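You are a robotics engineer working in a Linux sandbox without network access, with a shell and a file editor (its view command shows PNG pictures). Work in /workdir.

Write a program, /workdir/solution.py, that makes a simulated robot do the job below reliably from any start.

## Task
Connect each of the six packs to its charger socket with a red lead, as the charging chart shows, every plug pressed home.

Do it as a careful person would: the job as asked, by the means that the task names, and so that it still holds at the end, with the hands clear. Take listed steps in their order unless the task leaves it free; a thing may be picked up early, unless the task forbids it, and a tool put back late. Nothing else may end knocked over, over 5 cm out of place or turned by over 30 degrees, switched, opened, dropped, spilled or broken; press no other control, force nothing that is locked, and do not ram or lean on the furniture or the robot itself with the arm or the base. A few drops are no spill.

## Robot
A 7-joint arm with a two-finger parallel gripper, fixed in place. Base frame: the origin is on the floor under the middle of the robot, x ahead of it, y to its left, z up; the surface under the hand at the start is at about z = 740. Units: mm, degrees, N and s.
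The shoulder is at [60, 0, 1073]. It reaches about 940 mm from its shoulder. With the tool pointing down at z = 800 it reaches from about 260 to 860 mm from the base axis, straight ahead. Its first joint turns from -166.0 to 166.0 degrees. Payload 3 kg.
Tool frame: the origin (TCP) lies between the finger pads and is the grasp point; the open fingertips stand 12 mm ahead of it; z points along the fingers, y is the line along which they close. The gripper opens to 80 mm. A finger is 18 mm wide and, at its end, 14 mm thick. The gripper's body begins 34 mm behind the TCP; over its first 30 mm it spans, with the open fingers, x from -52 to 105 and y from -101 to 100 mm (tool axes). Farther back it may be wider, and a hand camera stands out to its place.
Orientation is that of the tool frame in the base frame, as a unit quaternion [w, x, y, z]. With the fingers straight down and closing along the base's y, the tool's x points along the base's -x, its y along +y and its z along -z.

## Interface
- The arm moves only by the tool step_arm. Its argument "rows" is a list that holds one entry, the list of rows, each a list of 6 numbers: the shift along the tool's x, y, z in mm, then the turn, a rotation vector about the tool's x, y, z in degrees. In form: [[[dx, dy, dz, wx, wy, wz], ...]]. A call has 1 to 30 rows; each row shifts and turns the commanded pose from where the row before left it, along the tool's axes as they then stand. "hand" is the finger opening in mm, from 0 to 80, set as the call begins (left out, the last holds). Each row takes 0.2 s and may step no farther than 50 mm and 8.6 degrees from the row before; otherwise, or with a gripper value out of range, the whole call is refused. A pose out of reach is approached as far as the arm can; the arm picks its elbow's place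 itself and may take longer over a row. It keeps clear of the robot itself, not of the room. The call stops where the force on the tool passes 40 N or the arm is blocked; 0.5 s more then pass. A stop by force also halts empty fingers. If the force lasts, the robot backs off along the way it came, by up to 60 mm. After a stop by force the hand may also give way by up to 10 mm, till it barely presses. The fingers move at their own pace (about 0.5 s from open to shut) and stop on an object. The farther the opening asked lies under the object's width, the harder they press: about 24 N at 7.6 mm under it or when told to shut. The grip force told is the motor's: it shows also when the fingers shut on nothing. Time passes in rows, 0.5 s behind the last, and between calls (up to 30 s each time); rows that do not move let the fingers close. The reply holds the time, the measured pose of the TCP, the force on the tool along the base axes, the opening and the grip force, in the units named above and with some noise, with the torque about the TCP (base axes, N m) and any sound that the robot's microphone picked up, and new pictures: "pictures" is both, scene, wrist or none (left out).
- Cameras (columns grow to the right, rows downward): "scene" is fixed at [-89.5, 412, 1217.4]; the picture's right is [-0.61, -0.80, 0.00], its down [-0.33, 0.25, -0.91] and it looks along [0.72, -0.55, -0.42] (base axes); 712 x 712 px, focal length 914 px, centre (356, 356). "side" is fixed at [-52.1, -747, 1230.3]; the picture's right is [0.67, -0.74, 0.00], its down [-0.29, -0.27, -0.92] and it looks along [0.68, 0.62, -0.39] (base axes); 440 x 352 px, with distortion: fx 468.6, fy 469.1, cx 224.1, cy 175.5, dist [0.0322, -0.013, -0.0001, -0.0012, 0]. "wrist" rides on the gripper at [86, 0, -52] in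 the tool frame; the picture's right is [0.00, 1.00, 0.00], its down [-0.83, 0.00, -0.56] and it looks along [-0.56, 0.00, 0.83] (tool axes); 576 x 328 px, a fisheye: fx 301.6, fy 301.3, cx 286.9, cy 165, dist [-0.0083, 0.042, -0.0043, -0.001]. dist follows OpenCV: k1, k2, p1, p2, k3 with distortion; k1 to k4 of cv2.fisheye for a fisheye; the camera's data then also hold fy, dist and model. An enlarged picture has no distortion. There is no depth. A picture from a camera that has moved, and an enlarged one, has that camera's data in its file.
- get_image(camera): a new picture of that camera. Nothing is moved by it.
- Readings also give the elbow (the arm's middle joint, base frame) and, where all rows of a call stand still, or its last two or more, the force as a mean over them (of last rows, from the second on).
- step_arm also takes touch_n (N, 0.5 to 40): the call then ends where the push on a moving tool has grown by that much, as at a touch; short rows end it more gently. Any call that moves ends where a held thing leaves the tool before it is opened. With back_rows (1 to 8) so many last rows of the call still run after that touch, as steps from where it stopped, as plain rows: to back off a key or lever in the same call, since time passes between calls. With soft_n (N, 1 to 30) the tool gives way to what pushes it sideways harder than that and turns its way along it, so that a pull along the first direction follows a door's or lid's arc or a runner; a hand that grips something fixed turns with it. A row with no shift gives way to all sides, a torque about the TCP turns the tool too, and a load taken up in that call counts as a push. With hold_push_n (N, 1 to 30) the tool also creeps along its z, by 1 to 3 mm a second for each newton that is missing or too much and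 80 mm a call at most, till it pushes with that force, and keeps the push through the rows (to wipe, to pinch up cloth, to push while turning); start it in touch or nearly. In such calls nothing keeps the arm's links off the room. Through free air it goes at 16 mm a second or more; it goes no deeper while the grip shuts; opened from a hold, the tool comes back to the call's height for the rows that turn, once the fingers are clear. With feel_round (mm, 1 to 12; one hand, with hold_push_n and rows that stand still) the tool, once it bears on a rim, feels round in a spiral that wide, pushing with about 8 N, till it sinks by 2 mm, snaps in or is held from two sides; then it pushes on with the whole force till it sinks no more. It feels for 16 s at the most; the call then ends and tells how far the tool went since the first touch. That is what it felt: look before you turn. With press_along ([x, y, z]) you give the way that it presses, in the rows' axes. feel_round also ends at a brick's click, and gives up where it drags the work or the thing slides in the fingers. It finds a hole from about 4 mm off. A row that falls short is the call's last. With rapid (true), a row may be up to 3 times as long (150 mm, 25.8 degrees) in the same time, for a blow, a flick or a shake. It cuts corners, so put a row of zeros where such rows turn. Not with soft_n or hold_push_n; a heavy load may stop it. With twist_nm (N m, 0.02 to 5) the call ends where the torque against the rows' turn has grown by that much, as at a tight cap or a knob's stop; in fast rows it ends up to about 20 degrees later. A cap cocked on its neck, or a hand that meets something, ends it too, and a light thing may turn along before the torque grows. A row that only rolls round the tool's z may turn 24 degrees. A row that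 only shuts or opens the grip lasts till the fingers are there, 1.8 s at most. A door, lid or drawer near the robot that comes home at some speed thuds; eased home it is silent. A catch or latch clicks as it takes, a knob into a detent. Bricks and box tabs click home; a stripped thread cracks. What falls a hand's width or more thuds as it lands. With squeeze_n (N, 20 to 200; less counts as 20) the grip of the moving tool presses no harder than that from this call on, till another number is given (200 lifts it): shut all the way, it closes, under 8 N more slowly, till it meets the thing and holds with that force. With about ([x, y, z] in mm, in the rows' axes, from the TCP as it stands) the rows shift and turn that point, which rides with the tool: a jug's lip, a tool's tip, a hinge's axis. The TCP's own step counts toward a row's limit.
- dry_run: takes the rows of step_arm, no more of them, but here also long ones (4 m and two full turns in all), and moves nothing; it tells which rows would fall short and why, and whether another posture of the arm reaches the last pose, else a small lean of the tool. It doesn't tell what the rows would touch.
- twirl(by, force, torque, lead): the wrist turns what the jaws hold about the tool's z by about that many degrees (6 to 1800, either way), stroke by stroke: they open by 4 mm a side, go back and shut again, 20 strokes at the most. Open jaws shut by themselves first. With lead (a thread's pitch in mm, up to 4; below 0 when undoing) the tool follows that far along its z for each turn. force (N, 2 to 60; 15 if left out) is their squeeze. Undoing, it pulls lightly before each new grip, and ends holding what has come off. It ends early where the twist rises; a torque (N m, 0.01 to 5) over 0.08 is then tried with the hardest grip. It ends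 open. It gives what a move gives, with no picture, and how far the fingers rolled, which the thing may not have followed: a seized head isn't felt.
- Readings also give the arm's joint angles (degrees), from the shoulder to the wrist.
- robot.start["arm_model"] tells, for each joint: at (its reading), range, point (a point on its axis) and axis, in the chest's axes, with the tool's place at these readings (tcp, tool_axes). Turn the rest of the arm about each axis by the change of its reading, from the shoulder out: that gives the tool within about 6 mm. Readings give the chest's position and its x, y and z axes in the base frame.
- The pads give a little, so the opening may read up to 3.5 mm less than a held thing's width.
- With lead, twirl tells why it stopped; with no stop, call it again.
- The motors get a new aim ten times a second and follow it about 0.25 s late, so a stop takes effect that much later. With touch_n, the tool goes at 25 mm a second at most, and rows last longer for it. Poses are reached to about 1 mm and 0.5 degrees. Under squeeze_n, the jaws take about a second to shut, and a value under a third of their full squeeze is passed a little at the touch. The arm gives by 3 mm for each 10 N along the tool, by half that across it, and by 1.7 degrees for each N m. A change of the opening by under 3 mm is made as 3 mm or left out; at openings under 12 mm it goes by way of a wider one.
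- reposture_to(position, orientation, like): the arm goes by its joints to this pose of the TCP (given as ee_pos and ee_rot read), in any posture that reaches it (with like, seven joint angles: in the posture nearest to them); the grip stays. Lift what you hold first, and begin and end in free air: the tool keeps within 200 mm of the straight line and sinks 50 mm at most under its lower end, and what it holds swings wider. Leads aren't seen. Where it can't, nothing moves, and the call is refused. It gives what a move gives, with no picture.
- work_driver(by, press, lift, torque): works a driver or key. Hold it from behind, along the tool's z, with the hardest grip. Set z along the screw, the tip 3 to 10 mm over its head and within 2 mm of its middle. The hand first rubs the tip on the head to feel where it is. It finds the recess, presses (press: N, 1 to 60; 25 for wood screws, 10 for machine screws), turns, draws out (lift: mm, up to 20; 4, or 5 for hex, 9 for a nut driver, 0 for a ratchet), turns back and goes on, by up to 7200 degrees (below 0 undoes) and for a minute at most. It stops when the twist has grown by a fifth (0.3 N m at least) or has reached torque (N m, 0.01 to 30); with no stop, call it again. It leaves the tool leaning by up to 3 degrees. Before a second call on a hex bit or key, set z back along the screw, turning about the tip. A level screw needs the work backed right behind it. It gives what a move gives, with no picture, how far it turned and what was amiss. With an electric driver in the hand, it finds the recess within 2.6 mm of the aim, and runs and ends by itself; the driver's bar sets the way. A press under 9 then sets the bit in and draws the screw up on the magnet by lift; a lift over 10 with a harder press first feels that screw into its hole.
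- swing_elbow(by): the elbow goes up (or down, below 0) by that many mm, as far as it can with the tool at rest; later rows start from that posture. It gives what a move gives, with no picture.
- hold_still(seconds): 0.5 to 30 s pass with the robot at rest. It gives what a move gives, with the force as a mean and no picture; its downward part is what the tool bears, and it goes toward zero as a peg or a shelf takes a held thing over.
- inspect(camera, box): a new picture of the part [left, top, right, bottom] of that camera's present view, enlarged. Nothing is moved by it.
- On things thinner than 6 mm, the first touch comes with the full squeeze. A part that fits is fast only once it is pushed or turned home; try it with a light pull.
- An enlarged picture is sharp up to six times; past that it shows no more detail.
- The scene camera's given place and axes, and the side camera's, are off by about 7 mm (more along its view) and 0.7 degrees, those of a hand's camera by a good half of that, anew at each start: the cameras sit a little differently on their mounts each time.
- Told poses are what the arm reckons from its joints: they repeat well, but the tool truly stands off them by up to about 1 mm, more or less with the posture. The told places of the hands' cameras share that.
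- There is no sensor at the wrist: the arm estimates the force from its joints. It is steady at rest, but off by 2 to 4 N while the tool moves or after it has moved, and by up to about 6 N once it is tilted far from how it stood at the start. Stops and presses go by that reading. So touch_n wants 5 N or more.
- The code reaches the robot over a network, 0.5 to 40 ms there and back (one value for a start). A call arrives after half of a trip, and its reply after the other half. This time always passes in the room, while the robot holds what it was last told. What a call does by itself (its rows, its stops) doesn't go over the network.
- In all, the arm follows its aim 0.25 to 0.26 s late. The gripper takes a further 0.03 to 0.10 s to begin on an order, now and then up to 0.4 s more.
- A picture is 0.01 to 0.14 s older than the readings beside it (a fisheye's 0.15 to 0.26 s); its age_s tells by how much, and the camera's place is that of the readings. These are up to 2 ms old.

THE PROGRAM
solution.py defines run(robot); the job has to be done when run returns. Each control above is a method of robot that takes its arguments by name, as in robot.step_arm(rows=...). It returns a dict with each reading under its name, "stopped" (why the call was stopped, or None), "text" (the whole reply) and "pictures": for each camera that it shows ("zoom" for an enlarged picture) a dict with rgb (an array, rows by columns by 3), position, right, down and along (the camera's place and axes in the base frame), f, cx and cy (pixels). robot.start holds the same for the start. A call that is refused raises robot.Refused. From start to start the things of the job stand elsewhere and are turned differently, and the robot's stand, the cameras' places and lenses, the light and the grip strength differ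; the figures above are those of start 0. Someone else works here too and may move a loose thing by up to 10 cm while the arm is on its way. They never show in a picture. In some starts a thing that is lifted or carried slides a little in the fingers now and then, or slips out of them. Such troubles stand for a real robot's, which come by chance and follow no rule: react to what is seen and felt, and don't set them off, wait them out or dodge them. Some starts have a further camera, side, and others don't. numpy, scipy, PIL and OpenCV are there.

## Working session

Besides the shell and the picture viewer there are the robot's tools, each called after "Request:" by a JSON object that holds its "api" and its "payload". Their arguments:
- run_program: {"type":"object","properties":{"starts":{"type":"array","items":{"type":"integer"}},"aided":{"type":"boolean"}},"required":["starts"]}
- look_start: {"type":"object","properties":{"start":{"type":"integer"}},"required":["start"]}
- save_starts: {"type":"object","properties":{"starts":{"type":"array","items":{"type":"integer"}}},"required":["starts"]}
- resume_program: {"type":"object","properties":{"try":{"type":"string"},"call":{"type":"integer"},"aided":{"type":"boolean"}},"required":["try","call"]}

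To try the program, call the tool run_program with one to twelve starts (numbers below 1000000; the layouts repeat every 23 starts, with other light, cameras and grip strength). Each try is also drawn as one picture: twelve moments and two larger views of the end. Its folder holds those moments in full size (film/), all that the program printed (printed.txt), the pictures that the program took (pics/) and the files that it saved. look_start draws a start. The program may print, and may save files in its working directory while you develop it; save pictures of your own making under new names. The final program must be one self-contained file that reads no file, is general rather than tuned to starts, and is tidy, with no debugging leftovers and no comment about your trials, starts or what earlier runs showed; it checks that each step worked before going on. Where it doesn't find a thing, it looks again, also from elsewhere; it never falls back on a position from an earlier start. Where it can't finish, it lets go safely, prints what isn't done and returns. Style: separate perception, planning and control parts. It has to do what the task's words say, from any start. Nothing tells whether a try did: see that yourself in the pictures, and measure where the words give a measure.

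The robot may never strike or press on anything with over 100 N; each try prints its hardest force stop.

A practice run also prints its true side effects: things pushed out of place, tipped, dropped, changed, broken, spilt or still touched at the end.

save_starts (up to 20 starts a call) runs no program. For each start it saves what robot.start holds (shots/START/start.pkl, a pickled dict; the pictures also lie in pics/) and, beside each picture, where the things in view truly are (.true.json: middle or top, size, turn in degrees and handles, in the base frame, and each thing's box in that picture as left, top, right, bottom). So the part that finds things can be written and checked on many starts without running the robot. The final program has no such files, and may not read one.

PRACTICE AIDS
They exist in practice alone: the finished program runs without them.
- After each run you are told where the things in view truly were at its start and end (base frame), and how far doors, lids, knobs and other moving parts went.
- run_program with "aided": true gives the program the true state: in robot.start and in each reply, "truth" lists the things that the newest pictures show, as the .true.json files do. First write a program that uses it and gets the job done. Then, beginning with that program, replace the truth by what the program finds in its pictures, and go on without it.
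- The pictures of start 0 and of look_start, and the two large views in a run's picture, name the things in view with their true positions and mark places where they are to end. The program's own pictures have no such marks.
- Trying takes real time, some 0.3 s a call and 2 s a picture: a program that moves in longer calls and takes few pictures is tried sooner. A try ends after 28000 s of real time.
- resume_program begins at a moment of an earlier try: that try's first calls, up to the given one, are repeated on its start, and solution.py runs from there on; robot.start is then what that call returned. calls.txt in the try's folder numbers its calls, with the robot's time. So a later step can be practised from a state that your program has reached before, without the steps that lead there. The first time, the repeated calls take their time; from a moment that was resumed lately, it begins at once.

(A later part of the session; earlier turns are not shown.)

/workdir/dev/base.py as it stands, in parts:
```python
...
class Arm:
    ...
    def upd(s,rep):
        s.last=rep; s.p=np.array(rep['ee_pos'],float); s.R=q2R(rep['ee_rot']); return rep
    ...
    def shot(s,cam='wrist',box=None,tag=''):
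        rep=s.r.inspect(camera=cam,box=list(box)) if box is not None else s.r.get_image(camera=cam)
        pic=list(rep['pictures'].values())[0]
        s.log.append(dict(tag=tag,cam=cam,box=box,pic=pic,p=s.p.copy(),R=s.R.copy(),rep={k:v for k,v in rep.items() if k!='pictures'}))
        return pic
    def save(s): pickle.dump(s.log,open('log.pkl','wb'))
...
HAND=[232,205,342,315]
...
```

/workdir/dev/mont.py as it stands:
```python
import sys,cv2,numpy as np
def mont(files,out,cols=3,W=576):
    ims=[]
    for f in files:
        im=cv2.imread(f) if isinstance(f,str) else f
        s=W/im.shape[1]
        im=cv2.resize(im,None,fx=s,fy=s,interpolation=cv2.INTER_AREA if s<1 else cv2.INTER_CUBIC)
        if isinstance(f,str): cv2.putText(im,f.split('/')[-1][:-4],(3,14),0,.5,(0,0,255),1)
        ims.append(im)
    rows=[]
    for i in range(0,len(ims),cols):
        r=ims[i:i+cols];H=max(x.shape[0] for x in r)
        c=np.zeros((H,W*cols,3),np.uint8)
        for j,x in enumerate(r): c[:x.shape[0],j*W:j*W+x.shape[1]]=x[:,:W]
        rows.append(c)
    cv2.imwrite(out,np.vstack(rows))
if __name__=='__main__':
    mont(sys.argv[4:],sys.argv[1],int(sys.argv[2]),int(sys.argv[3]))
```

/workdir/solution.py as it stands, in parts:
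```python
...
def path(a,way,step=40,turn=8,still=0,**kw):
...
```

View /workdir/v/m.png

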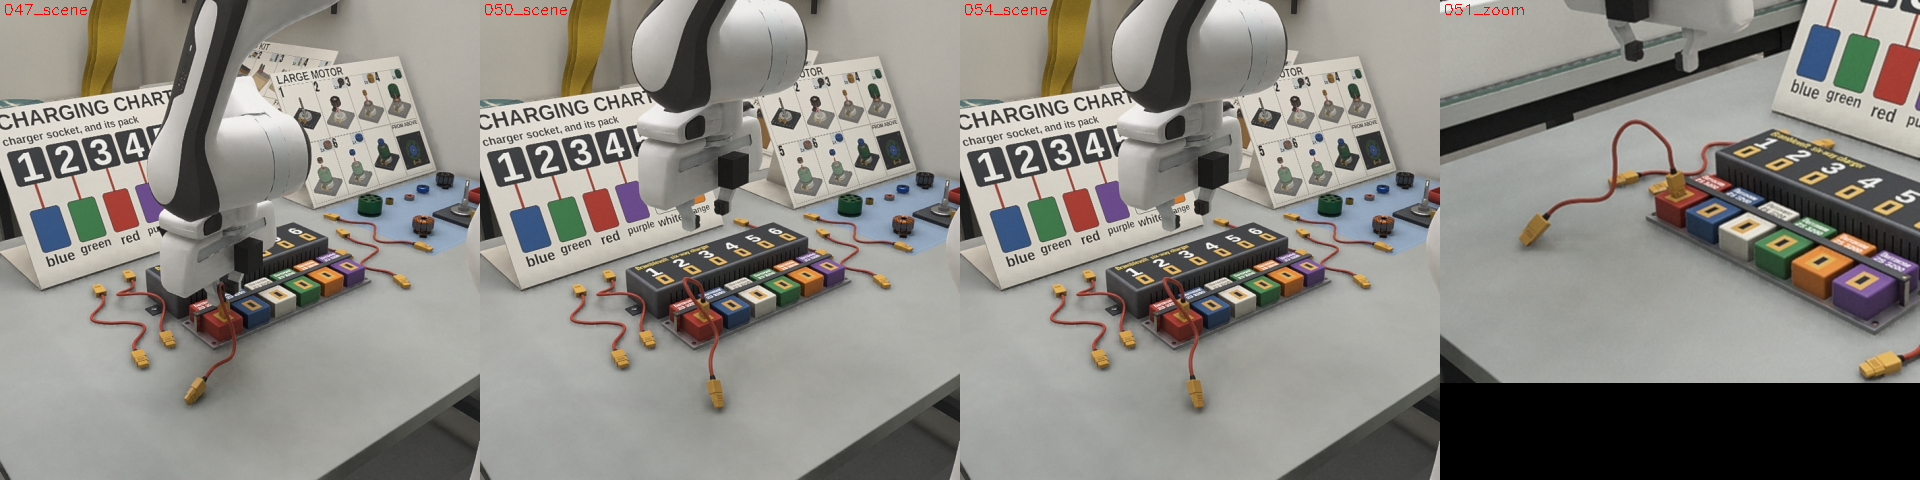

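```bash
cd /workdir; cat >> dev/base.py <<'EOF'
def nudge(a,d,n=1,still=1,truth=None,**kw):
    r=a.upd(a.r.step_arm(rows=[[[*map(float,a.R.T@np.array(d,float)),0,0,0]]*n+[[0]*6]*still],**kw))
    t=''
    if truth is not None:
        a.shot(box=HAND); t=[(x['centre'],x['yaw'],x['tilt']) for x in a.log[-1]['rep']['truth'] if 'plug' in x['name'] and np.linalg.norm(np.array(x['centre'])-truth)<30]
    print(d,r['ee_pos'],r['force'],r.get('heard',''),(r['stopped'] or '')[:60],t)
    return r
EOF
cat dev/base.py > solution.py; cat >> solution.py <<'EOF'
def run(robot):
    a=Arm(robot)
    S=np.array([519.0,-18.1,785])
    nudge(a,[0,0,0],truth=S)
    for i in range(10): nudge(a,[0,0,1],truth=S)
    print('down')
    for i in range(15): nudge(a,[0,0,-1],truth=S if i%2 else None)
    nudge(a,[0,0,1],n=4,truth=S)
    print('side')
    for i in range(6): nudge(a,[-1,0,0],truth=S)
    nudge(a,[1,0,0],n=6,truth=S)
    nudge(a,[0,0,0],hand=35,still=3,truth=S)
    a.save()
EOF
```

```text
(no output)
```

Request:
{"api": "resume_program", "payload": {"try": "runs/008_start0", "call": 34, "aided": true}}

```text
start 0: the program ran to its end; ended at 77 s after 62 calls; force stops 0; side effects: none; picture: runs/011_start0/film.png
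truly, at the start (base frame, mm): charging lead middle [659.0, 33.0, 754.0]; yellow plug middle [756.0, 3.0, 745.0], turned -104.0 degrees; yellow plug middle [556.0, 52.0, 745.0], turned -104.0 degrees; charging lead middle [640.0, 85.0, 743.0]; yellow plug middle [741.0, 65.0, 745.0], turned -101.0 degrees; yellow plug middle [539.0, 105.0, 745.0], turned -101.0 degrees; charging lead middle [550.0, 155.0, 743.0]; yellow plug middle [652.0, 168.0, 745.0], turned -83.0 degrees; yellow plug middle [447.0, 143.0, 745.0], turned -83.0 degrees; charging lead middle [697.0, -328.0, 744.0]; yellow plug middle [799.0, -318.0, 745.0], turned -85.0 degrees; yellow plug middle [594.0, -335.0, 745.0], turned -85.0 degrees; charging lead middle [562.0, -371.0, 743.0]; yellow plug middle [660.0, -405.0, 745.0], turned -109.0 degrees; yellow plug middle [465.0, -336.0, 745.0], turned -109.0 degrees; charging lead middle [629.0, -461.0, 743.0]
truly, at the end (base frame, mm): charging lead middle [659.0, 33.0, 754.0]; yellow plug middle [756.0, 3.0, 745.0], turned -104.0 degrees; yellow plug middle [556.0, 52.0, 745.0], turned -104.0 degrees; charging lead middle [640.0, 85.0, 743.0]; yellow plug middle [741.0, 65.0, 745.0], turned -101.0 degrees; yellow plug middle [539.0, 105.0, 745.0], turned -101.0 degrees; charging lead middle [511.0, 36.0, 817.0]; yellow plug middle [500.0, 114.0, 758.0], turned 26.0 degrees; yellow plug middle [518.0, -18.0, 784.0], turned 0.0 degrees; charging lead middle [697.0, -328.0, 744.0]; yellow plug middle [799.0, -318.0, 745.0], turned -85.0 degrees; yellow plug middle [594.0, -335.0, 745.0], turned -85.0 degrees; charging lead middle [562.0, -371.0, 743.0]; yellow plug middle [660.0, -405.0, 745.0], turned -109.0 degrees; yellow plug middle [465.0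, -336.0, 745.0], turned -109.0 degrees; charging lead middle [629.0, -461.0, 743.0]
[517.4, -26.5, 797.1] [1.4, 0.3, -5.9]   [([518.0, -18.0, 784.0], 0.0, 2)]
[0, 0, 1] [517.4, -26.5, 797.1] [1.6, 0.3, -9.2]   [([518.0, -18.0, 784.0], 0.0, 2)]
[0, 0, 1] [517.4, -26.4, 797.6] [1.5, 0.4, -12.0]   [([518.0, -18.0, 785.0], 0.0, 2)]
[0, 0, 1] [517.5, -26.2, 799.1] [1.1, 0.0, -11.4]   [([518.0, -18.0, 786.0], 0.0, 2)]
[0, 0, 1] [517.6, -26.4, 799.9] [1.5, 0.0, -12.3]   [([518.0, -18.0, 787.0], 0.0, 2)]
[0, 0, 1] [517.7, -26.4, 804.9] [2.2, 1.1, -0.3] pop  [([519.0, -18.0, 792.0], 0.0, 2)]
[0, 0, 1] [517.5, -26.6, 805.9] [2.4, 0.9, -0.5]   [([519.0, -18.0, 793.0], 0.0, 2)]
[0, 0, 1] [517.5, -26.3, 806.9] [2.3, 0.7, -0.7]   [([519.0, -18.0, 794.0], 0.0, 2)]
down
[0, 0, -1] [517.4, -26.5, 805.7] [2.0, 0.9, 0.1]   
[0, 0, -1] [517.6, -26.4, 804.7] [1.2, 0.6, 0.8]   [([519.0, -18.0, 792.0], 0.0, 2)]
[0, 0, -1] [517.7, -26.5, 803.9] [1.5, 0.5, 1.3]   
[0, 0, -1] [517.8, -26.5, 803.5] [1.0, 0.4, 3.2]   [([519.0, -18.0, 791.0], 0.0, 2)]
[0, 0, -1] [518.0, -26.5, 802.9] [1.0, 0.2, 3.7]   
[0, 0, -1] [518.1, -26.6, 802.7] [0.2, 0.1, 6.0]   [([519.0, -18.0, 790.0], 0.0, 2)]
[0, 0, -1] [518.1, -26.6, 802.6] [-0.9, 0.0, 8.9]   
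[0, 0, -1] [518.1, -26.6, 802.6] [-2.1, 0.1, 11.7]   [([519.0, -18.0, 790.0], 0.0, 2)]
[0, 0, -1] [518.1, -26.7, 802.5] [-3.2, -0.1, 14.3]   
[0, 0, -1] [518.0, -26.7, 802.4] [-3.9, -0.2, 17.0]   [([519.0, -18.0, 790.0], 0.0, 2)]
[0, 0, -1] [517.6, -26.8, 802.2] [-4.8, 0.0, 19.4]   
[0, 0, -1] [517.5, -26.8, 802.0] [-5.4, -0.2, 21.7]   [([519.0, -18.0, 789.0], 0.0, 2)]
[0, 0, -1] [517.5, -26.8, 802.0] [-5.5, -0.1, 22.0]   
[0, 0, -1] [517.9, -26.6, 797.3] [-2.1, -0.6, 12.3] snap  [([519.0, -18.0, 784.0], 0.0, 2)]
[0, 0, -1] [517.9, -26.6, 797.0] [-2.8, -0.4, 14.5]   
[0, 0, 1] [517.9, -26.5, 797.0] [0.5, -0.7, 3.7]   [([519.0, -18.0, 784.0], 0.0, 2)]
side
[-1, 0, 0] [517.8, -26.5, 797.0] [2.4, -2.1, 3.2]   [([519.0, -18.0, 784.0], 0.0, 2)]
[-1, 0, 0] [517.8, -26.5, 797.0] [4.2, -0.3, 2.6]   [([519.0, -18.0, 784.0], 0.0, 2)]
[-1, 0, 0] [517.7, -26.4, 797.1] [6.0, -1.7, 1.9]   [([519.0, -18.0, 784.0], 0.0, 2)]
[-1, 0, 0] [517.3, -26.5, 797.0] [9.7, -1.5, 0.9]   [([518.0, -18.0, 784.0], -1.0, 3)]
[-1, 0, 0] [517.3, -26.6, 797.0] [9.8, -1.1, 2.9]   [([518.0, -18.0, 784.0], -1.0, 3)]
[-1, 0, 0] [516.5, -26.8, 797.3] [12.9, -0.6, 2.3]   [([518.0, -18.0, 784.0], -1.0, 4)]
[1, 0, 0] [517.1, -26.7, 797.4] [-4.1, -1.6, 7.8]   [([518.0, -18.0, 784.0], 0.0, 3)]
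[0, 0, 0] [517.1, -26.7, 797.4] [0.1, -0.6, 0.2]   [([518.0, -18.0, 784.0], 0.0, 2)]
```

```bash
cd /workdir; head -22 $(ls -d runs/* | tail -1)/printed.txt
```

```text
[0, 0, 0] [517.4, -26.5, 797.1] [0.8, 0.4, 1.2]   [([518.0, -18.0, 784.0], 0.0, 2)]
[0, 0, 1] [517.4, -26.5, 797.1] [1.7, 0.4, -2.8]   [([518.0, -18.0, 784.0], 0.0, 2)]
[0, 0, 1] [517.4, -26.5, 797.1] [1.2, 0.4, -2.9]   [([518.0, -18.0, 784.0], 0.0, 2)]
[0, 0, 1] [517.4, -26.5, 797.1] [1.4, 0.3, -5.9]   [([518.0, -18.0, 784.0], 0.0, 2)]
[0, 0, 1] [517.4, -26.5, 797.1] [1.6, 0.3, -9.2]   [([518.0, -18.0, 784.0], 0.0, 2)]
[0, 0, 1] [517.4, -26.4, 797.6] [1.5, 0.4, -12.0]   [([518.0, -18.0, 785.0], 0.0, 2)]
[0, 0, 1] [517.5, -26.2, 799.1] [1.1, 0.0, -11.4]   [([518.0, -18.0, 786.0], 0.0, 2)]
[0, 0, 1] [517.6, -26.4, 799.9] [1.5, 0.0, -12.3]   [([518.0, -18.0, 787.0], 0.0, 2)]
[0, 0, 1] [517.7, -26.4, 804.9] [2.2, 1.1, -0.3] pop  [([519.0, -18.0, 792.0], 0.0, 2)]
[0, 0, 1] [517.5, -26.6, 805.9] [2.4, 0.9, -0.5]   [([519.0, -18.0, 793.0], 0.0, 2)]
[0, 0, 1] [517.5, -26.3, 806.9] [2.3, 0.7, -0.7]   [([519.0, -18.0, 794.0], 0.0, 2)]
down
[0, 0, -1] [517.4, -26.5, 805.7] [2.0, 0.9, 0.1]   
[0, 0, -1] [517.6, -26.4, 804.7] [1.2, 0.6, 0.8]   [([519.0, -18.0, 792.0], 0.0, 2)]
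[0, 0, -1] [517.7, -26.5, 803.9] [1.5, 0.5, 1.3]   
[0, 0, -1] [517.8, -26.5, 803.5] [1.0, 0.4, 3.2]   [([519.0, -18.0, 791.0], 0.0, 2)]
[0, 0, -1] [518.0, -26.5, 802.9] [1.0, 0.2, 3.7]   
[0, 0, -1] [518.1, -26.6, 802.7] [0.2, 0.1, 6.0]   [([519.0, -18.0, 790.0], 0.0, 2)]
[0, 0, -1] [518.1, -26.6, 802.6] [-0.9, 0.0, 8.9]   
[0, 0, -1] [518.1, -26.6, 802.6] [-2.1, 0.1, 11.7]   [([519.0, -18.0, 790.0], 0.0, 2)]
[0, 0, -1] [518.1, -26.7, 802.5] [-3.2, -0.1, 14.3]   
[0, 0, -1] [518.0, -26.7, 802.4] [-3.9, -0.2, 17.0]   [([519.0, -18.0, 790.0], 0.0, 2)]
```

```bash
cd /workdir
mkdir -p src; cat > src/a_head.py <<'EOF'
"""Connect six battery packs to their charger sockets, as the charging chart shows.

The plugs lie flat and the sockets face up.  So each plug is gripped across its
width, swivelled upright in the fingers against the front of a pack, measured in
the hand and pressed into its socket.

Lengths are in mm and angles in degrees.  After the survey everything is told in
the station frame: origin on the table under the middle of the row of pack
sockets, x towards the charger, y to the left, z up.  A tool pose is a position,
a heading (the way the tool's x, and so its camera, points) and a tilt (by which
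the fingers point towards the heading).
"""
import itertools
from dataclasses import dataclass

import cv2
import numpy as np
from scipy import ndimage
from scipy.optimize import least_squares, linear_sum_assignment
from scipy.spatial.transform import Rotation

# ---------------------------------------------------------------------------
# Shapes of the things and of the hand
# ---------------------------------------------------------------------------

TABLE_GUESS = 740.0
PITCH = 50.0
ROW_GAP = 97.2
PACK_TOP = 33.0
CHARGER_TOP = 51.0
PACK_FRONT = -17.0
SOCKET_RIM = (16.1, 8.8)

CAMERA_AT = np.array([86.0, 0.0, -52.0])
CAMERA_ALONG = np.array([-0.562, 0.0, 0.827])
CAMERA_TILT = 34.0
UP = np.array([0.0, 0.0, 1.0])


class Trouble(Exception):
    """A step did not work."""


# ---------------------------------------------------------------------------
# Geometry
# ---------------------------------------------------------------------------

def vec(*values):
    return np.array(values, float)


def unit(v):
    return v / (np.linalg.norm(v, axis=-1, keepdims=True) + 1e-12)


def turn(rotvec):
    return Rotation.from_rotvec(rotvec, degrees=True).as_matrix()


def towards(heading):
    return vec(np.cos(np.radians(heading)), np.sin(np.radians(heading)), 0)


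def heading_of(v):
    return float(np.degrees(np.arctan2(v[1], v[0])))


def nearest_turn(angle, to):
    """The angle, give or take whole turns, that lies nearest to another."""
    return angle + 360 * round((to - angle) / 360)


def tool_axes(heading, tilt):
    return turn([0, 0, heading]) @ np.diag([1.0, -1.0, -1.0]) @ turn([0, tilt, 0])


@dataclass
class Frame:
    """A place and three axes (the columns of a matrix)."""
    origin: np.ndarray
    axes: np.ndarray

    def outward(self, points):
        return np.asarray(points, float) @ self.axes.T + self.origin

    def inward(self, points):
        return (np.asarray(points, float) - self.origin) @ self.axes

    def carry(self, inner):
        return Frame(self.outward(inner.origin), self.axes @ inner.axes)

    def relative(self, outer):
        return Frame(self.inward(outer.origin), self.axes.T @ outer.axes)


def level_frame(x, y, z, heading):
    return Frame(vec(x, y, z), turn([0, 0, heading]))


def nominal_sockets():
    """The six pack sockets and the six charger sockets, each row from the left."""
    return np.array([[x, (2.5 - k) * PITCH, z]
                     for x, z in ((0, PACK_TOP), (ROW_GAP, CHARGER_TOP)) for k in range(6)])

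EOF
cat > src/b_view.py <<'EOF'

# ---------------------------------------------------------------------------
# Perception: pictures
# ---------------------------------------------------------------------------

@dataclass
class View:
    """An enlarged picture of the hand camera, with the tool's pose as it was taken."""
    rgb: np.ndarray
    tool: Frame
    told: Frame
    focal: float
    centre: np.ndarray
    mount: np.ndarray

    def camera(self, mount=None):
        """The camera's pose, put right by the measured error of its mount."""
        mount = self.mount if mount is None else mount
        return self.tool.carry(Frame(self.told.origin + mount[:3], turn(mount[3:]) @ self.told.axes))

    def project(self, points, mount=None):
        local = self.camera(mount).inward(points)
        return local[..., :2] / np.maximum(local[..., 2:], 1.0) * self.focal + self.centre

    def rays(self, pixels):
        flat = (np.asarray(pixels, float) - self.centre) / self.focal
        return np.concatenate([flat, np.ones_like(flat[..., :1])], -1) @ self.camera().axes.T

    def at_height(self, pixels, z):
        eye, rays = self.camera().origin, self.rays(pixels)
        return eye + rays * (z - eye[2]) / np.minimum(rays[..., 2:], -1e-3)

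    def shows(self, pixels, margin=0):
        size = np.array(self.rgb.shape[1::-1])
        return ((pixels >= margin) & (pixels <= size - 1 - margin)).all(-1)

    def colours(self, points):
        return sample(self.rgb, self.project(points))


def sample(image, pixels):
    """The image's values at pixel positions of any shape; zero outside it."""
    flat = np.asarray(pixels, np.float32).reshape(-1, 2)
    padded = np.zeros((-(-len(flat) // 1024) * 1024, 2), np.float32)
    padded[:len(flat)] = flat
    values = cv2.remap(image, padded.reshape(-1, 1024, 2), None, cv2.INTER_LINEAR)
    return values.reshape((-1,) + image.shape[2:])[:len(flat)].reshape(
        np.shape(pixels)[:-1] + image.shape[2:])


def ramp(values, low, high):
    return np.clip((values - low) / (high - low), 0, 1)


def white_balance(rgb):
    """Gains that make the table, which fills most of an overview, grey."""
    pixels = rgb.reshape(-1, 3).astype(np.float32)
    top = pixels.max(1)
    grey = pixels[(top > 70) & (top < 245) & (top - pixels.min(1) < 0.25 * top)]
    if len(grey) < 1000:
        return np.ones(3, np.float32)
    return np.median(grey.mean(1, keepdims=True) / grey, axis=0).astype(np.float32)


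def hue_saturation(rgb):
    hsv = cv2.cvtColor(np.asarray(rgb, np.float32).reshape(-1, 1, 3), cv2.COLOR_RGB2HSV)
    hsv = hsv.reshape(np.shape(rgb))
    return (hsv[..., 0] + 60) % 360 - 60, hsv[..., 1] * hsv[..., 2] / (hsv[..., 2] + 8)


def yellowness(rgb):
    hue, saturation = hue_saturation(rgb)
    return (ramp(hue, 20, 29) * ramp(hue, 58, 50) * ramp(saturation, 0.25, 0.5)).astype(np.float32)


def redness(rgb):
    hue, saturation = hue_saturation(rgb)
    return (ramp(hue, -25, -15) * ramp(hue, 22, 15) * ramp(saturation, 0.25, 0.5)).astype(np.float32)


def blobs(mask, least):
    """The pixels (column, row) of each connected part of a mask."""
    labels, _ = ndimage.label(mask)
    found = []
    for number, window in enumerate(ndimage.find_objects(labels), 1):
        rows, columns = np.nonzero(labels[window] == number)
        if len(rows) >= least:
            found.append(np.stack([columns + window[1].start, rows + window[0].start], 1).astype(float))
    return found

EOF
cat > src/c_station.py <<'EOF'

# ---------------------------------------------------------------------------
# Perception: the sockets
# ---------------------------------------------------------------------------

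def find_station(view, table):
    """The station's frame, from the two rows of yellow socket frames; None if not in view."""
    marks = np.array([part.mean(0) for part in blobs(yellowness(view.rgb) > 0.4, 25)])
    if len(marks) < 8:
        return None
    on_packs = view.at_height(marks, table + PACK_TOP)[:, :2]
    on_charger = view.at_height(marks, table + CHARGER_TOP)[:, :2]
    sockets = nominal_sockets()
    best, best_score = None, 7.0
    for a, b in itertools.permutations(on_charger, 2):
        span = np.linalg.norm(a - b)
        steps = round(span / PITCH)
        heading = heading_of(a - b) - 90
        if not 2 <= steps <= 5 or abs(span / steps - PITCH) > 3 or towards(heading)[:2] @ unit(a + b) < 0:
            continue
        axes = turn([0, 0, heading])
        for first in range(6, 12 - steps):
            middle = axes @ (sockets[first] + sockets[first + steps]) / 2
            frame = Frame(vec(*((a + b) / 2 - middle[:2]), table), axes)
            expected = frame.outward(sockets)[:, None, :2]
            misses = np.r_[np.linalg.norm(expected[:6] - on_packs, axis=2).min(1),
                           np.linalg.norm(expected[6:] - on_charger, axis=2).min(1)]
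            score = np.clip(1 - (misses / 12) ** 2, 0, 1).sum()
            if score > best_score:
                best, best_score = frame, score
    return best


def measure_socket(view, place, axes, reach):
    """The pixel of a socket's middle, from the edges of its rim; None if they are not clear."""
    grid = np.arange(-140, 141) / 10
    points = place + grid[:, None, None] * axes[:, 0] + grid[None, :, None] * axes[:, 1]
    if not view.shows(view.project(points[::280, ::280])).all():
        return None
    colours = view.colours(points)
    warm = colours[..., 0] - colours[..., 2]
    profiles = warm[:, abs(grid) < 2.5].mean(1), warm[abs(grid) < 5].mean(0)
    middle = []
    for profile, size in zip(profiles, SOCKET_RIM):
        slope = ndimage.gaussian_filter1d(profile, 3, order=1)
        apart = round(size * 5)
        shifts = np.nonzero(abs(grid) <= reach)[0]
        centre = shifts[np.argmax(np.minimum(-slope[shifts - apart], slope[shifts + apart]))]
        edges = []
        for side in (-1, 1):
            window = slice(centre + side * apart - 10, centre + side * apart + 11)
            weight = np.clip(side * slope[window], 0, None) ** 2
            if weight.max() < 1:
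                return None
            edges.append(weight @ grid[window] / weight.sum())
        if abs(edges[1] - edges[0] - size) > 0.7:
            return None
        middle.append(np.mean(edges))
    return view.project(place + axes[:, :2] @ middle)


def calibrate(views, station):
    """Fit the station's frame, the rows' places in it and the error of the camera's mount."""
    def unpack(x):
        frame = station.carry(level_frame(*x[6:10]))
        sockets = nominal_sockets()
        middle = sockets[6:].mean(0)
        sockets[6:] = level_frame(*(middle + x[10:13]), x[13]).outward(sockets[6:] - middle)
        return x[:6], frame, sockets

    def misses(x, seen):
        mount, frame, sockets = unpack(x)
        places = frame.outward(sockets)
        out = [x[:3] / 30, x[3:6] / 3, x[10:14] / 3]
        for view, numbers, pixels in seen:
            distance = np.linalg.norm(places[numbers] - view.camera().origin, axis=1, keepdims=True)
            out.append(((view.project(places[numbers], mount) - pixels) * distance / view.focal).ravel())
        return np.concatenate(out)

    x = np.r_[views[0].mount, np.zeros(8)]
    for reach in (4.5, 4.5, 3, 1.5):
        mount, frame, sockets = unpack(x)
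        seen = []
        for view in views:
            view.mount = mount
            found = {k: measure_socket(view, place, frame.axes, reach)
                     for k, place in enumerate(frame.outward(sockets))}
            numbers = [k for k in found if found[k] is not None]
            if numbers:
                seen.append((view, numbers, np.array([found[k] for k in numbers])))
        if not seen:
            return None
        fit = least_squares(misses, x, args=(seen,), loss="soft_l1", f_scale=0.3)
        x = fit.x
    if sum(len(numbers) >= 3 for _, numbers, _ in seen) < len(views) - 1 or np.median(abs(fit.fun)) > 0.5:
        return None
    return unpack(x)

EOF
cat > src/h_arm.py <<'EOF'

# ---------------------------------------------------------------------------
# Control: the arm
# ---------------------------------------------------------------------------

class Arm:
    """Moves the tool through poses (x, y, z, heading, tilt) of the working frame."""

    def __init__(self, robot):
        self.robot = robot
        self.frame = level_frame(0, 0, 0, 0)
        self.mount = np.zeros(6)
        self.gains = None
        self.sounds = []
        self.reply = robot.start
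        self.aim = self.tool

    @property
    def tool(self):
        w, x, y, z = self.reply["ee_rot"]
        return self.frame.relative(Frame(vec(*self.reply["ee_pos"]), Rotation.from_quat([x, y, z, w]).as_matrix()))

    @property
    def pose(self):
        """The commanded pose; its heading counts the turns of the wrist."""
        joints = self.reply["joint angles"]
        wound = 180 + joints[0] + joints[2] - joints[6] - heading_of(self.frame.axes[:, 0])
        heading = nearest_turn(heading_of(self.aim.axes[:, 1]) + 90, wound)
        fingers = self.aim.axes[:, 2]
        return vec(*self.aim.origin, heading, np.degrees(np.arctan2(fingers @ towards(heading), -fingers[2])))

    @property
    def force(self):
        return vec(*self.reply["force"]) @ self.frame.axes

    @property
    def opening(self):
        return self.reply["grip_width"]

    def work_in(self, frame):
        """Make a frame, told in the present working frame, the working frame."""
        self.aim = frame.relative(self.aim)
        self.frame = self.frame.carry(frame)

    def _send(self, rows, end, **options):
        self.reply = self.robot.step_arm(rows=[rows], **options)
        self.sounds += str(self.reply.get("heard") or "").replace(",", " ").split()
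        stopped = self.reply["stopped"]
        self.aim = self.tool if stopped or "hold_push_n" in options or "soft_n" in options else end
        return stopped

    def move(self, *poses, step=40.0, swing=8.0, settle=0, **options):
        """Go through the poses in straight lines.  Returns why it stopped short, or None."""
        frames, here = [self.aim], self.pose
        for pose in poses:
            change = pose - here
            count = int(max(np.linalg.norm(change[:3]) / step, np.linalg.norm(change[3:]) / swing)) + 1
            for part in np.arange(1, count + 1) / count:
                between = here + part * change
                frames.append(Frame(between[:3], tool_axes(*between[3:])))
            here = pose
        frames += frames[-1:] * settle
        rows = []
        for before, after in zip(frames, frames[1:]):
            change = before.relative(after)
            rows.append([*change.origin.tolist(), *Rotation.from_matrix(change.axes).as_rotvec(degrees=True).tolist()])
        for first in range(0, len(rows), 30):
            part = rows[first:first + 30]
            stopped = self._send(part, frames[first + len(part)], **options)
            if stopped:
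                return stopped
        return None

    def stay(self, rows=1, **options):
        return self._send([[0.0] * 6] * rows, self.aim, **options)

    def look(self, size, at=(288, 164)):
        """An enlarged picture of a square of the hand camera's view."""
        half = size // 2
        box = [at[0] - half, at[1] - half, at[0] + half, at[1] + half]
        picture = self.robot.inspect(camera="wrist", box=box)["pictures"]["zoom"]
        if self.gains is None:
            self.gains = white_balance(picture["rgb"])
        axes = Rotation.from_matrix(np.array([picture[key] for key in ("right", "down", "along")]).T).as_matrix()
        told = self.tool.relative(self.frame.relative(Frame(vec(*picture["position"]), axes)))
        return View(picture["rgb"].astype(np.float32) * self.gains, self.tool, told,
                    picture["f"], vec(picture["cx"], picture["cy"]), self.mount)


def viewpoint(target, distance, heading, tilt):
    """The pose from which the hand camera looks at a point."""
    return vec(*(target - tool_axes(heading, tilt) @ (CAMERA_AT + distance * CAMERA_ALONG)), heading, tilt)

EOF
cat > dev/hook.py <<'EOF'

# ---- dev hooks
import pickle, time
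LOG=[]
VERBOSE=True
_look=Arm.look
def look(self,size,at=(288,164),tag=''):
    v=_look(self,size,at)
    LOG.append(dict(tag=tag,t=self.reply['time_s'],rgb=np.clip(v.rgb,0,255).astype(np.uint8),tool=(v.tool.origin,v.tool.axes),told=(v.told.origin,v.told.axes),f=v.focal,c=v.centre,mount=v.mount.copy(),frame=(self.frame.origin,self.frame.axes),gains=self.gains,opening=self.opening))
    return v
Arm.look=look
def save(**extra): pickle.dump(dict(log=LOG,**extra),open('log.pkl','wb'))
np.set_printoptions(precision=2,suppress=True,linewidth=170)
EOF
cat > dev/t_survey.py <<'EOF'
def run(robot):
    arm=Arm(robot)
    s=robot.start['pictures']['scene']
    spot=s['position']+s['along']*(TABLE_GUESS-s['position'][2])/s['along'][2]
    b=heading_of(spot)
    arm.move(viewpoint(towards(b)*560+UP*TABLE_GUESS,410,180+b,34),settle=2)
    v=arm.look(440,tag='wide')
    st=find_station(v,TABLE_GUESS)
    if st is None: print('none');save();return
    arm.work_in(st)
    views=[]
    for t,d,h,ti in [((48,0),320,180,34),((48,0),280,95,34),((48,0),240,95,0),((48,0),280,270,40),((48,60),190,270,0),((48,-70),190,270,0)]:
        arm.move(viewpoint(vec(*t,40),d,h,ti),settle=3); views.append(arm.look(280,tag='cal'))
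    r=calibrate(views,level_frame(0,0,0,0))
    if r is not None:
        arm.mount=r[0];arm.work_in(r[1])
        print(r[0],r[1].origin,arm.frame.origin,round(heading_of(arm.frame.axes[:,0]),1),r[2][[6,11]].ravel())
    arm.move(vec(100,0,290,180,0),settle=1); arm.look(328,tag='chart')
    for y in (240,-240):
        arm.move(viewpoint(vec(70,y,0),370,180,34),settle=2); arm.look(328,tag='side')
    save()
EOF
cat > dev/build.sh <<'EOF'
#!/bin/bash
# build.sh test.py  -> dev build; build.sh -> final
cd /workdir
if [ -z "$1" ]; then cat src/*.py > solution.py; else cat src/*.py dev/hook.py "$@" > solution.py; fi
python3 -m py_compile solution.py
EOF
chmod +x dev/build.sh; dev/build.sh dev/t_survey.py
cat > dev/lib.py <<'EOF'
import glob,pickle,sys,json
exec(''.join(open(f).read() for f in sorted(glob.glob('/workdir/src/*.py'))))
np.set_printoptions(precision=2,suppress=True,linewidth=170)
sys.path.insert(0,'/workdir/dev')
from mont import mont
def mkview(l): return View(l['rgb'].astype(np.float32),Frame(*l['tool']),Frame(*l['told']),l['f'],l['c'],l['mount'])
def load(run): return pickle.load(open(f'/workdir/runs/{run}/log.pkl','rb'))
def bgr(v): return np.ascontiguousarray(np.clip(v.rgb if hasattr(v,'rgb') else v,0,255).astype(np.uint8)[...,::-1])
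def oldviews(run,tag=None,mount=np.zeros(6)):
    out=[]
    for l in load(run):
        if l['cam']!='wrist' or l['box'] is None or (tag is not None and l['tag']!=tag): continue
        p=l['pic'];T=Frame(l['p'],l['R']);A=Rotation.from_matrix(np.array([p[k] for k in('right','down','along')]).T).as_matrix()
        out.append(View(p['rgb'].astype(np.float32),T,T.relative(Frame(p['position'],A)),p['f'],vec(p['cx'],p['cy']),mount))
    return out
EOF
python3 - <<'EOF'
exec(open('/workdir/dev/lib.py').read())
import time
v=oldviews('004_start0')[0]
t=time.time();st=find_station(v,740);print(st,time.time()-t)
vs=oldviews('009_start0','cal')
t=time.time();print(calibrate([vs[i] for i in (0,3,4,11,8,9)],st),time.time()-t)
for i in range(23):
    s=pickle.load(open(f'/workdir/shots/{i}/start.pkl','rb'))['pictures']['scene']
    spot=s['position']+s['along']*(740-s['position'][2])/s['along'][2];print(i,spot[:2].round(),end='; ')
EOF
```

```text
Frame(origin=array([ 519.39, -145.14,  740.  ]), axes=array([[ 1., -0.,  0.],
       [ 0.,  1.,  0.],
       [ 0.,  0.,  1.]])) 0.029021024703979492
(array([-3.66,  2.01,  5.73, -0.  , -0.05,  0.14]), Frame(origin=array([ 518.95, -142.72,  740.  ]), axes=array([[ 1., -0.,  0.],
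       [ 0.,  1.,  0.],
       [ 0.,  0.,  1.]])), array([[   0.  ,  125.  ,   33.  ],
       [   0.  ,   75.  ,   33.  ],
       [   0.  ,   25.  ,   33.  ],
       [   0.  ,  -25.  ,   33.  ],
       [   0.  ,  -75.  ,   33.  ],
       [   0.  , -125.  ,   33.  ],
       [  97.35,  125.04,   50.98],
       [  97.34,   75.04,   50.98],
       [  97.33,   25.04,   50.98],
       [  97.33,  -24.96,   50.98],
       [  97.32,  -74.96,   50.98],
       [  97.31, -124.96,   50.98]])) 1.140392780303955
0 [ 743. -221.]; 1 [ 760. -383.]; 2 [485. -91.]; 3 [ 858. -424.]; 4 [ 724. -210.]; 5 [534.  78.]; 6 [ 907. -445.]; 7 [656. 115.]; 8 [ 739. -149.]; 9 [ 822. -133.]; 10 [439. 399.]; 11 [ 760. -160.]; 12 [ 653. -302.]; 13 [520. 393.]; 14 [ 754. -331.]; 15 [ 621. -114.]; 16 [363. 521.]; 17 [ 645. -172.]; 18 [642. -70.]; 19 [ 672. -139.]; 20 [561.  88.]; 21 [ 813. -283.]; 22 [ 716. -224.]; 
```

```bash
cd /workdir && ls && cat dev/build.sh dev/hook.py dev/t_survey.py dev/lib.py
```

```text
__pycache__
dev
pics
runs
shots
solution.py
src
start0
v
#!/bin/bash
# build.sh test.py  -> dev build; build.sh -> final
cd /workdir
if [ -z "$1" ]; then cat src/*.py > solution.py; else cat src/*.py dev/hook.py "$@" > solution.py; fi
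python3 -m py_compile solution.py

# ---- dev hooks
import pickle, time
LOG=[]
VERBOSE=True
_look=Arm.look
def look(self,size,at=(288,164),tag=''):
    v=_look(self,size,at)
    LOG.append(dict(tag=tag,t=self.reply['time_s'],rgb=np.clip(v.rgb,0,255).astype(np.uint8),tool=(v.tool.origin,v.tool.axes),told=(v.told.origin,v.told.axes),f=v.focal,c=v.centre,mount=v.mount.copy(),frame=(self.frame.origin,self.frame.axes),gains=self.gains,opening=self.opening))
    return v
Arm.look=look
def save(**extra): pickle.dump(dict(log=LOG,**extra),open('log.pkl','wb'))
np.set_printoptions(precision=2,suppress=True,linewidth=170)
def run(robot):
    arm=Arm(robot)
    s=robot.start['pictures']['scene']
    spot=s['position']+s['along']*(TABLE_GUESS-s['position'][2])/s['along'][2]
    b=heading_of(spot)
    arm.move(viewpoint(towards(b)*560+UP*TABLE_GUESS,410,180+b,34),settle=2)
    v=arm.look(440,tag='wide')
    st=find_station(v,TABLE_GUESS)
    if st is None: print('none');save();return
    arm.work_in(st)
    views=[]
    for t,d,h,ti in [((48,0),320,180,34),((48,0),280,95,34),((48,0),240,95,0),((48,0),280,270,40),((48,60),190,270,0),((48,-70),190,270,0)]:
        arm.move(viewpoint(vec(*t,40),d,h,ti),settle=3); views.append(arm.look(280,tag='cal'))
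    r=calibrate(views,level_frame(0,0,0,0))
    if r is not None:
        arm.mount=r[0];arm.work_in(r[1])
        print(r[0],r[1].origin,arm.frame.origin,round(heading_of(arm.frame.axes[:,0]),1),r[2][[6,11]].ravel())
    arm.move(vec(100,0,290,180,0),settle=1); arm.look(328,tag='chart')
    for y in (240,-240):
        arm.move(viewpoint(vec(70,y,0),370,180,34),settle=2); arm.look(328,tag='side')
    save()
import glob,pickle,sys,json
exec(''.join(open(f).read() for f in sorted(glob.glob('/workdir/src/*.py'))))
np.set_printoptions(precision=2,suppress=True,linewidth=170)
sys.path.insert(0,'/workdir/dev')
from mont import mont
def mkview(l): return View(l['rgb'].astype(np.float32),Frame(*l['tool']),Frame(*l['told']),l['f'],l['c'],l['mount'])
def load(run): return pickle.load(open(f'/workdir/runs/{run}/log.pkl','rb'))
def bgr(v): return np.ascontiguousarray(np.clip(v.rgb if hasattr(v,'rgb') else v,0,255).astype(np.uint8)[...,::-1])
def oldviews(run,tag=None,mount=np.zeros(6)):
    out=[]
    for l in load(run):
        if l['cam']!='wrist' or l['box'] is None or (tag is not None and l['tag']!=tag): continue
        p=l['pic'];T=Frame(l['p'],l['R']);A=Rotation.from_matrix(np.array([p[k] for k in('right','down','along')]).T).as_matrix()
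        out.append(View(p['rgb'].astype(np.float32),T,T.relative(Frame(p['position'],A)),p['f'],vec(p['cx'],p['cy']),mount))
    return out
```

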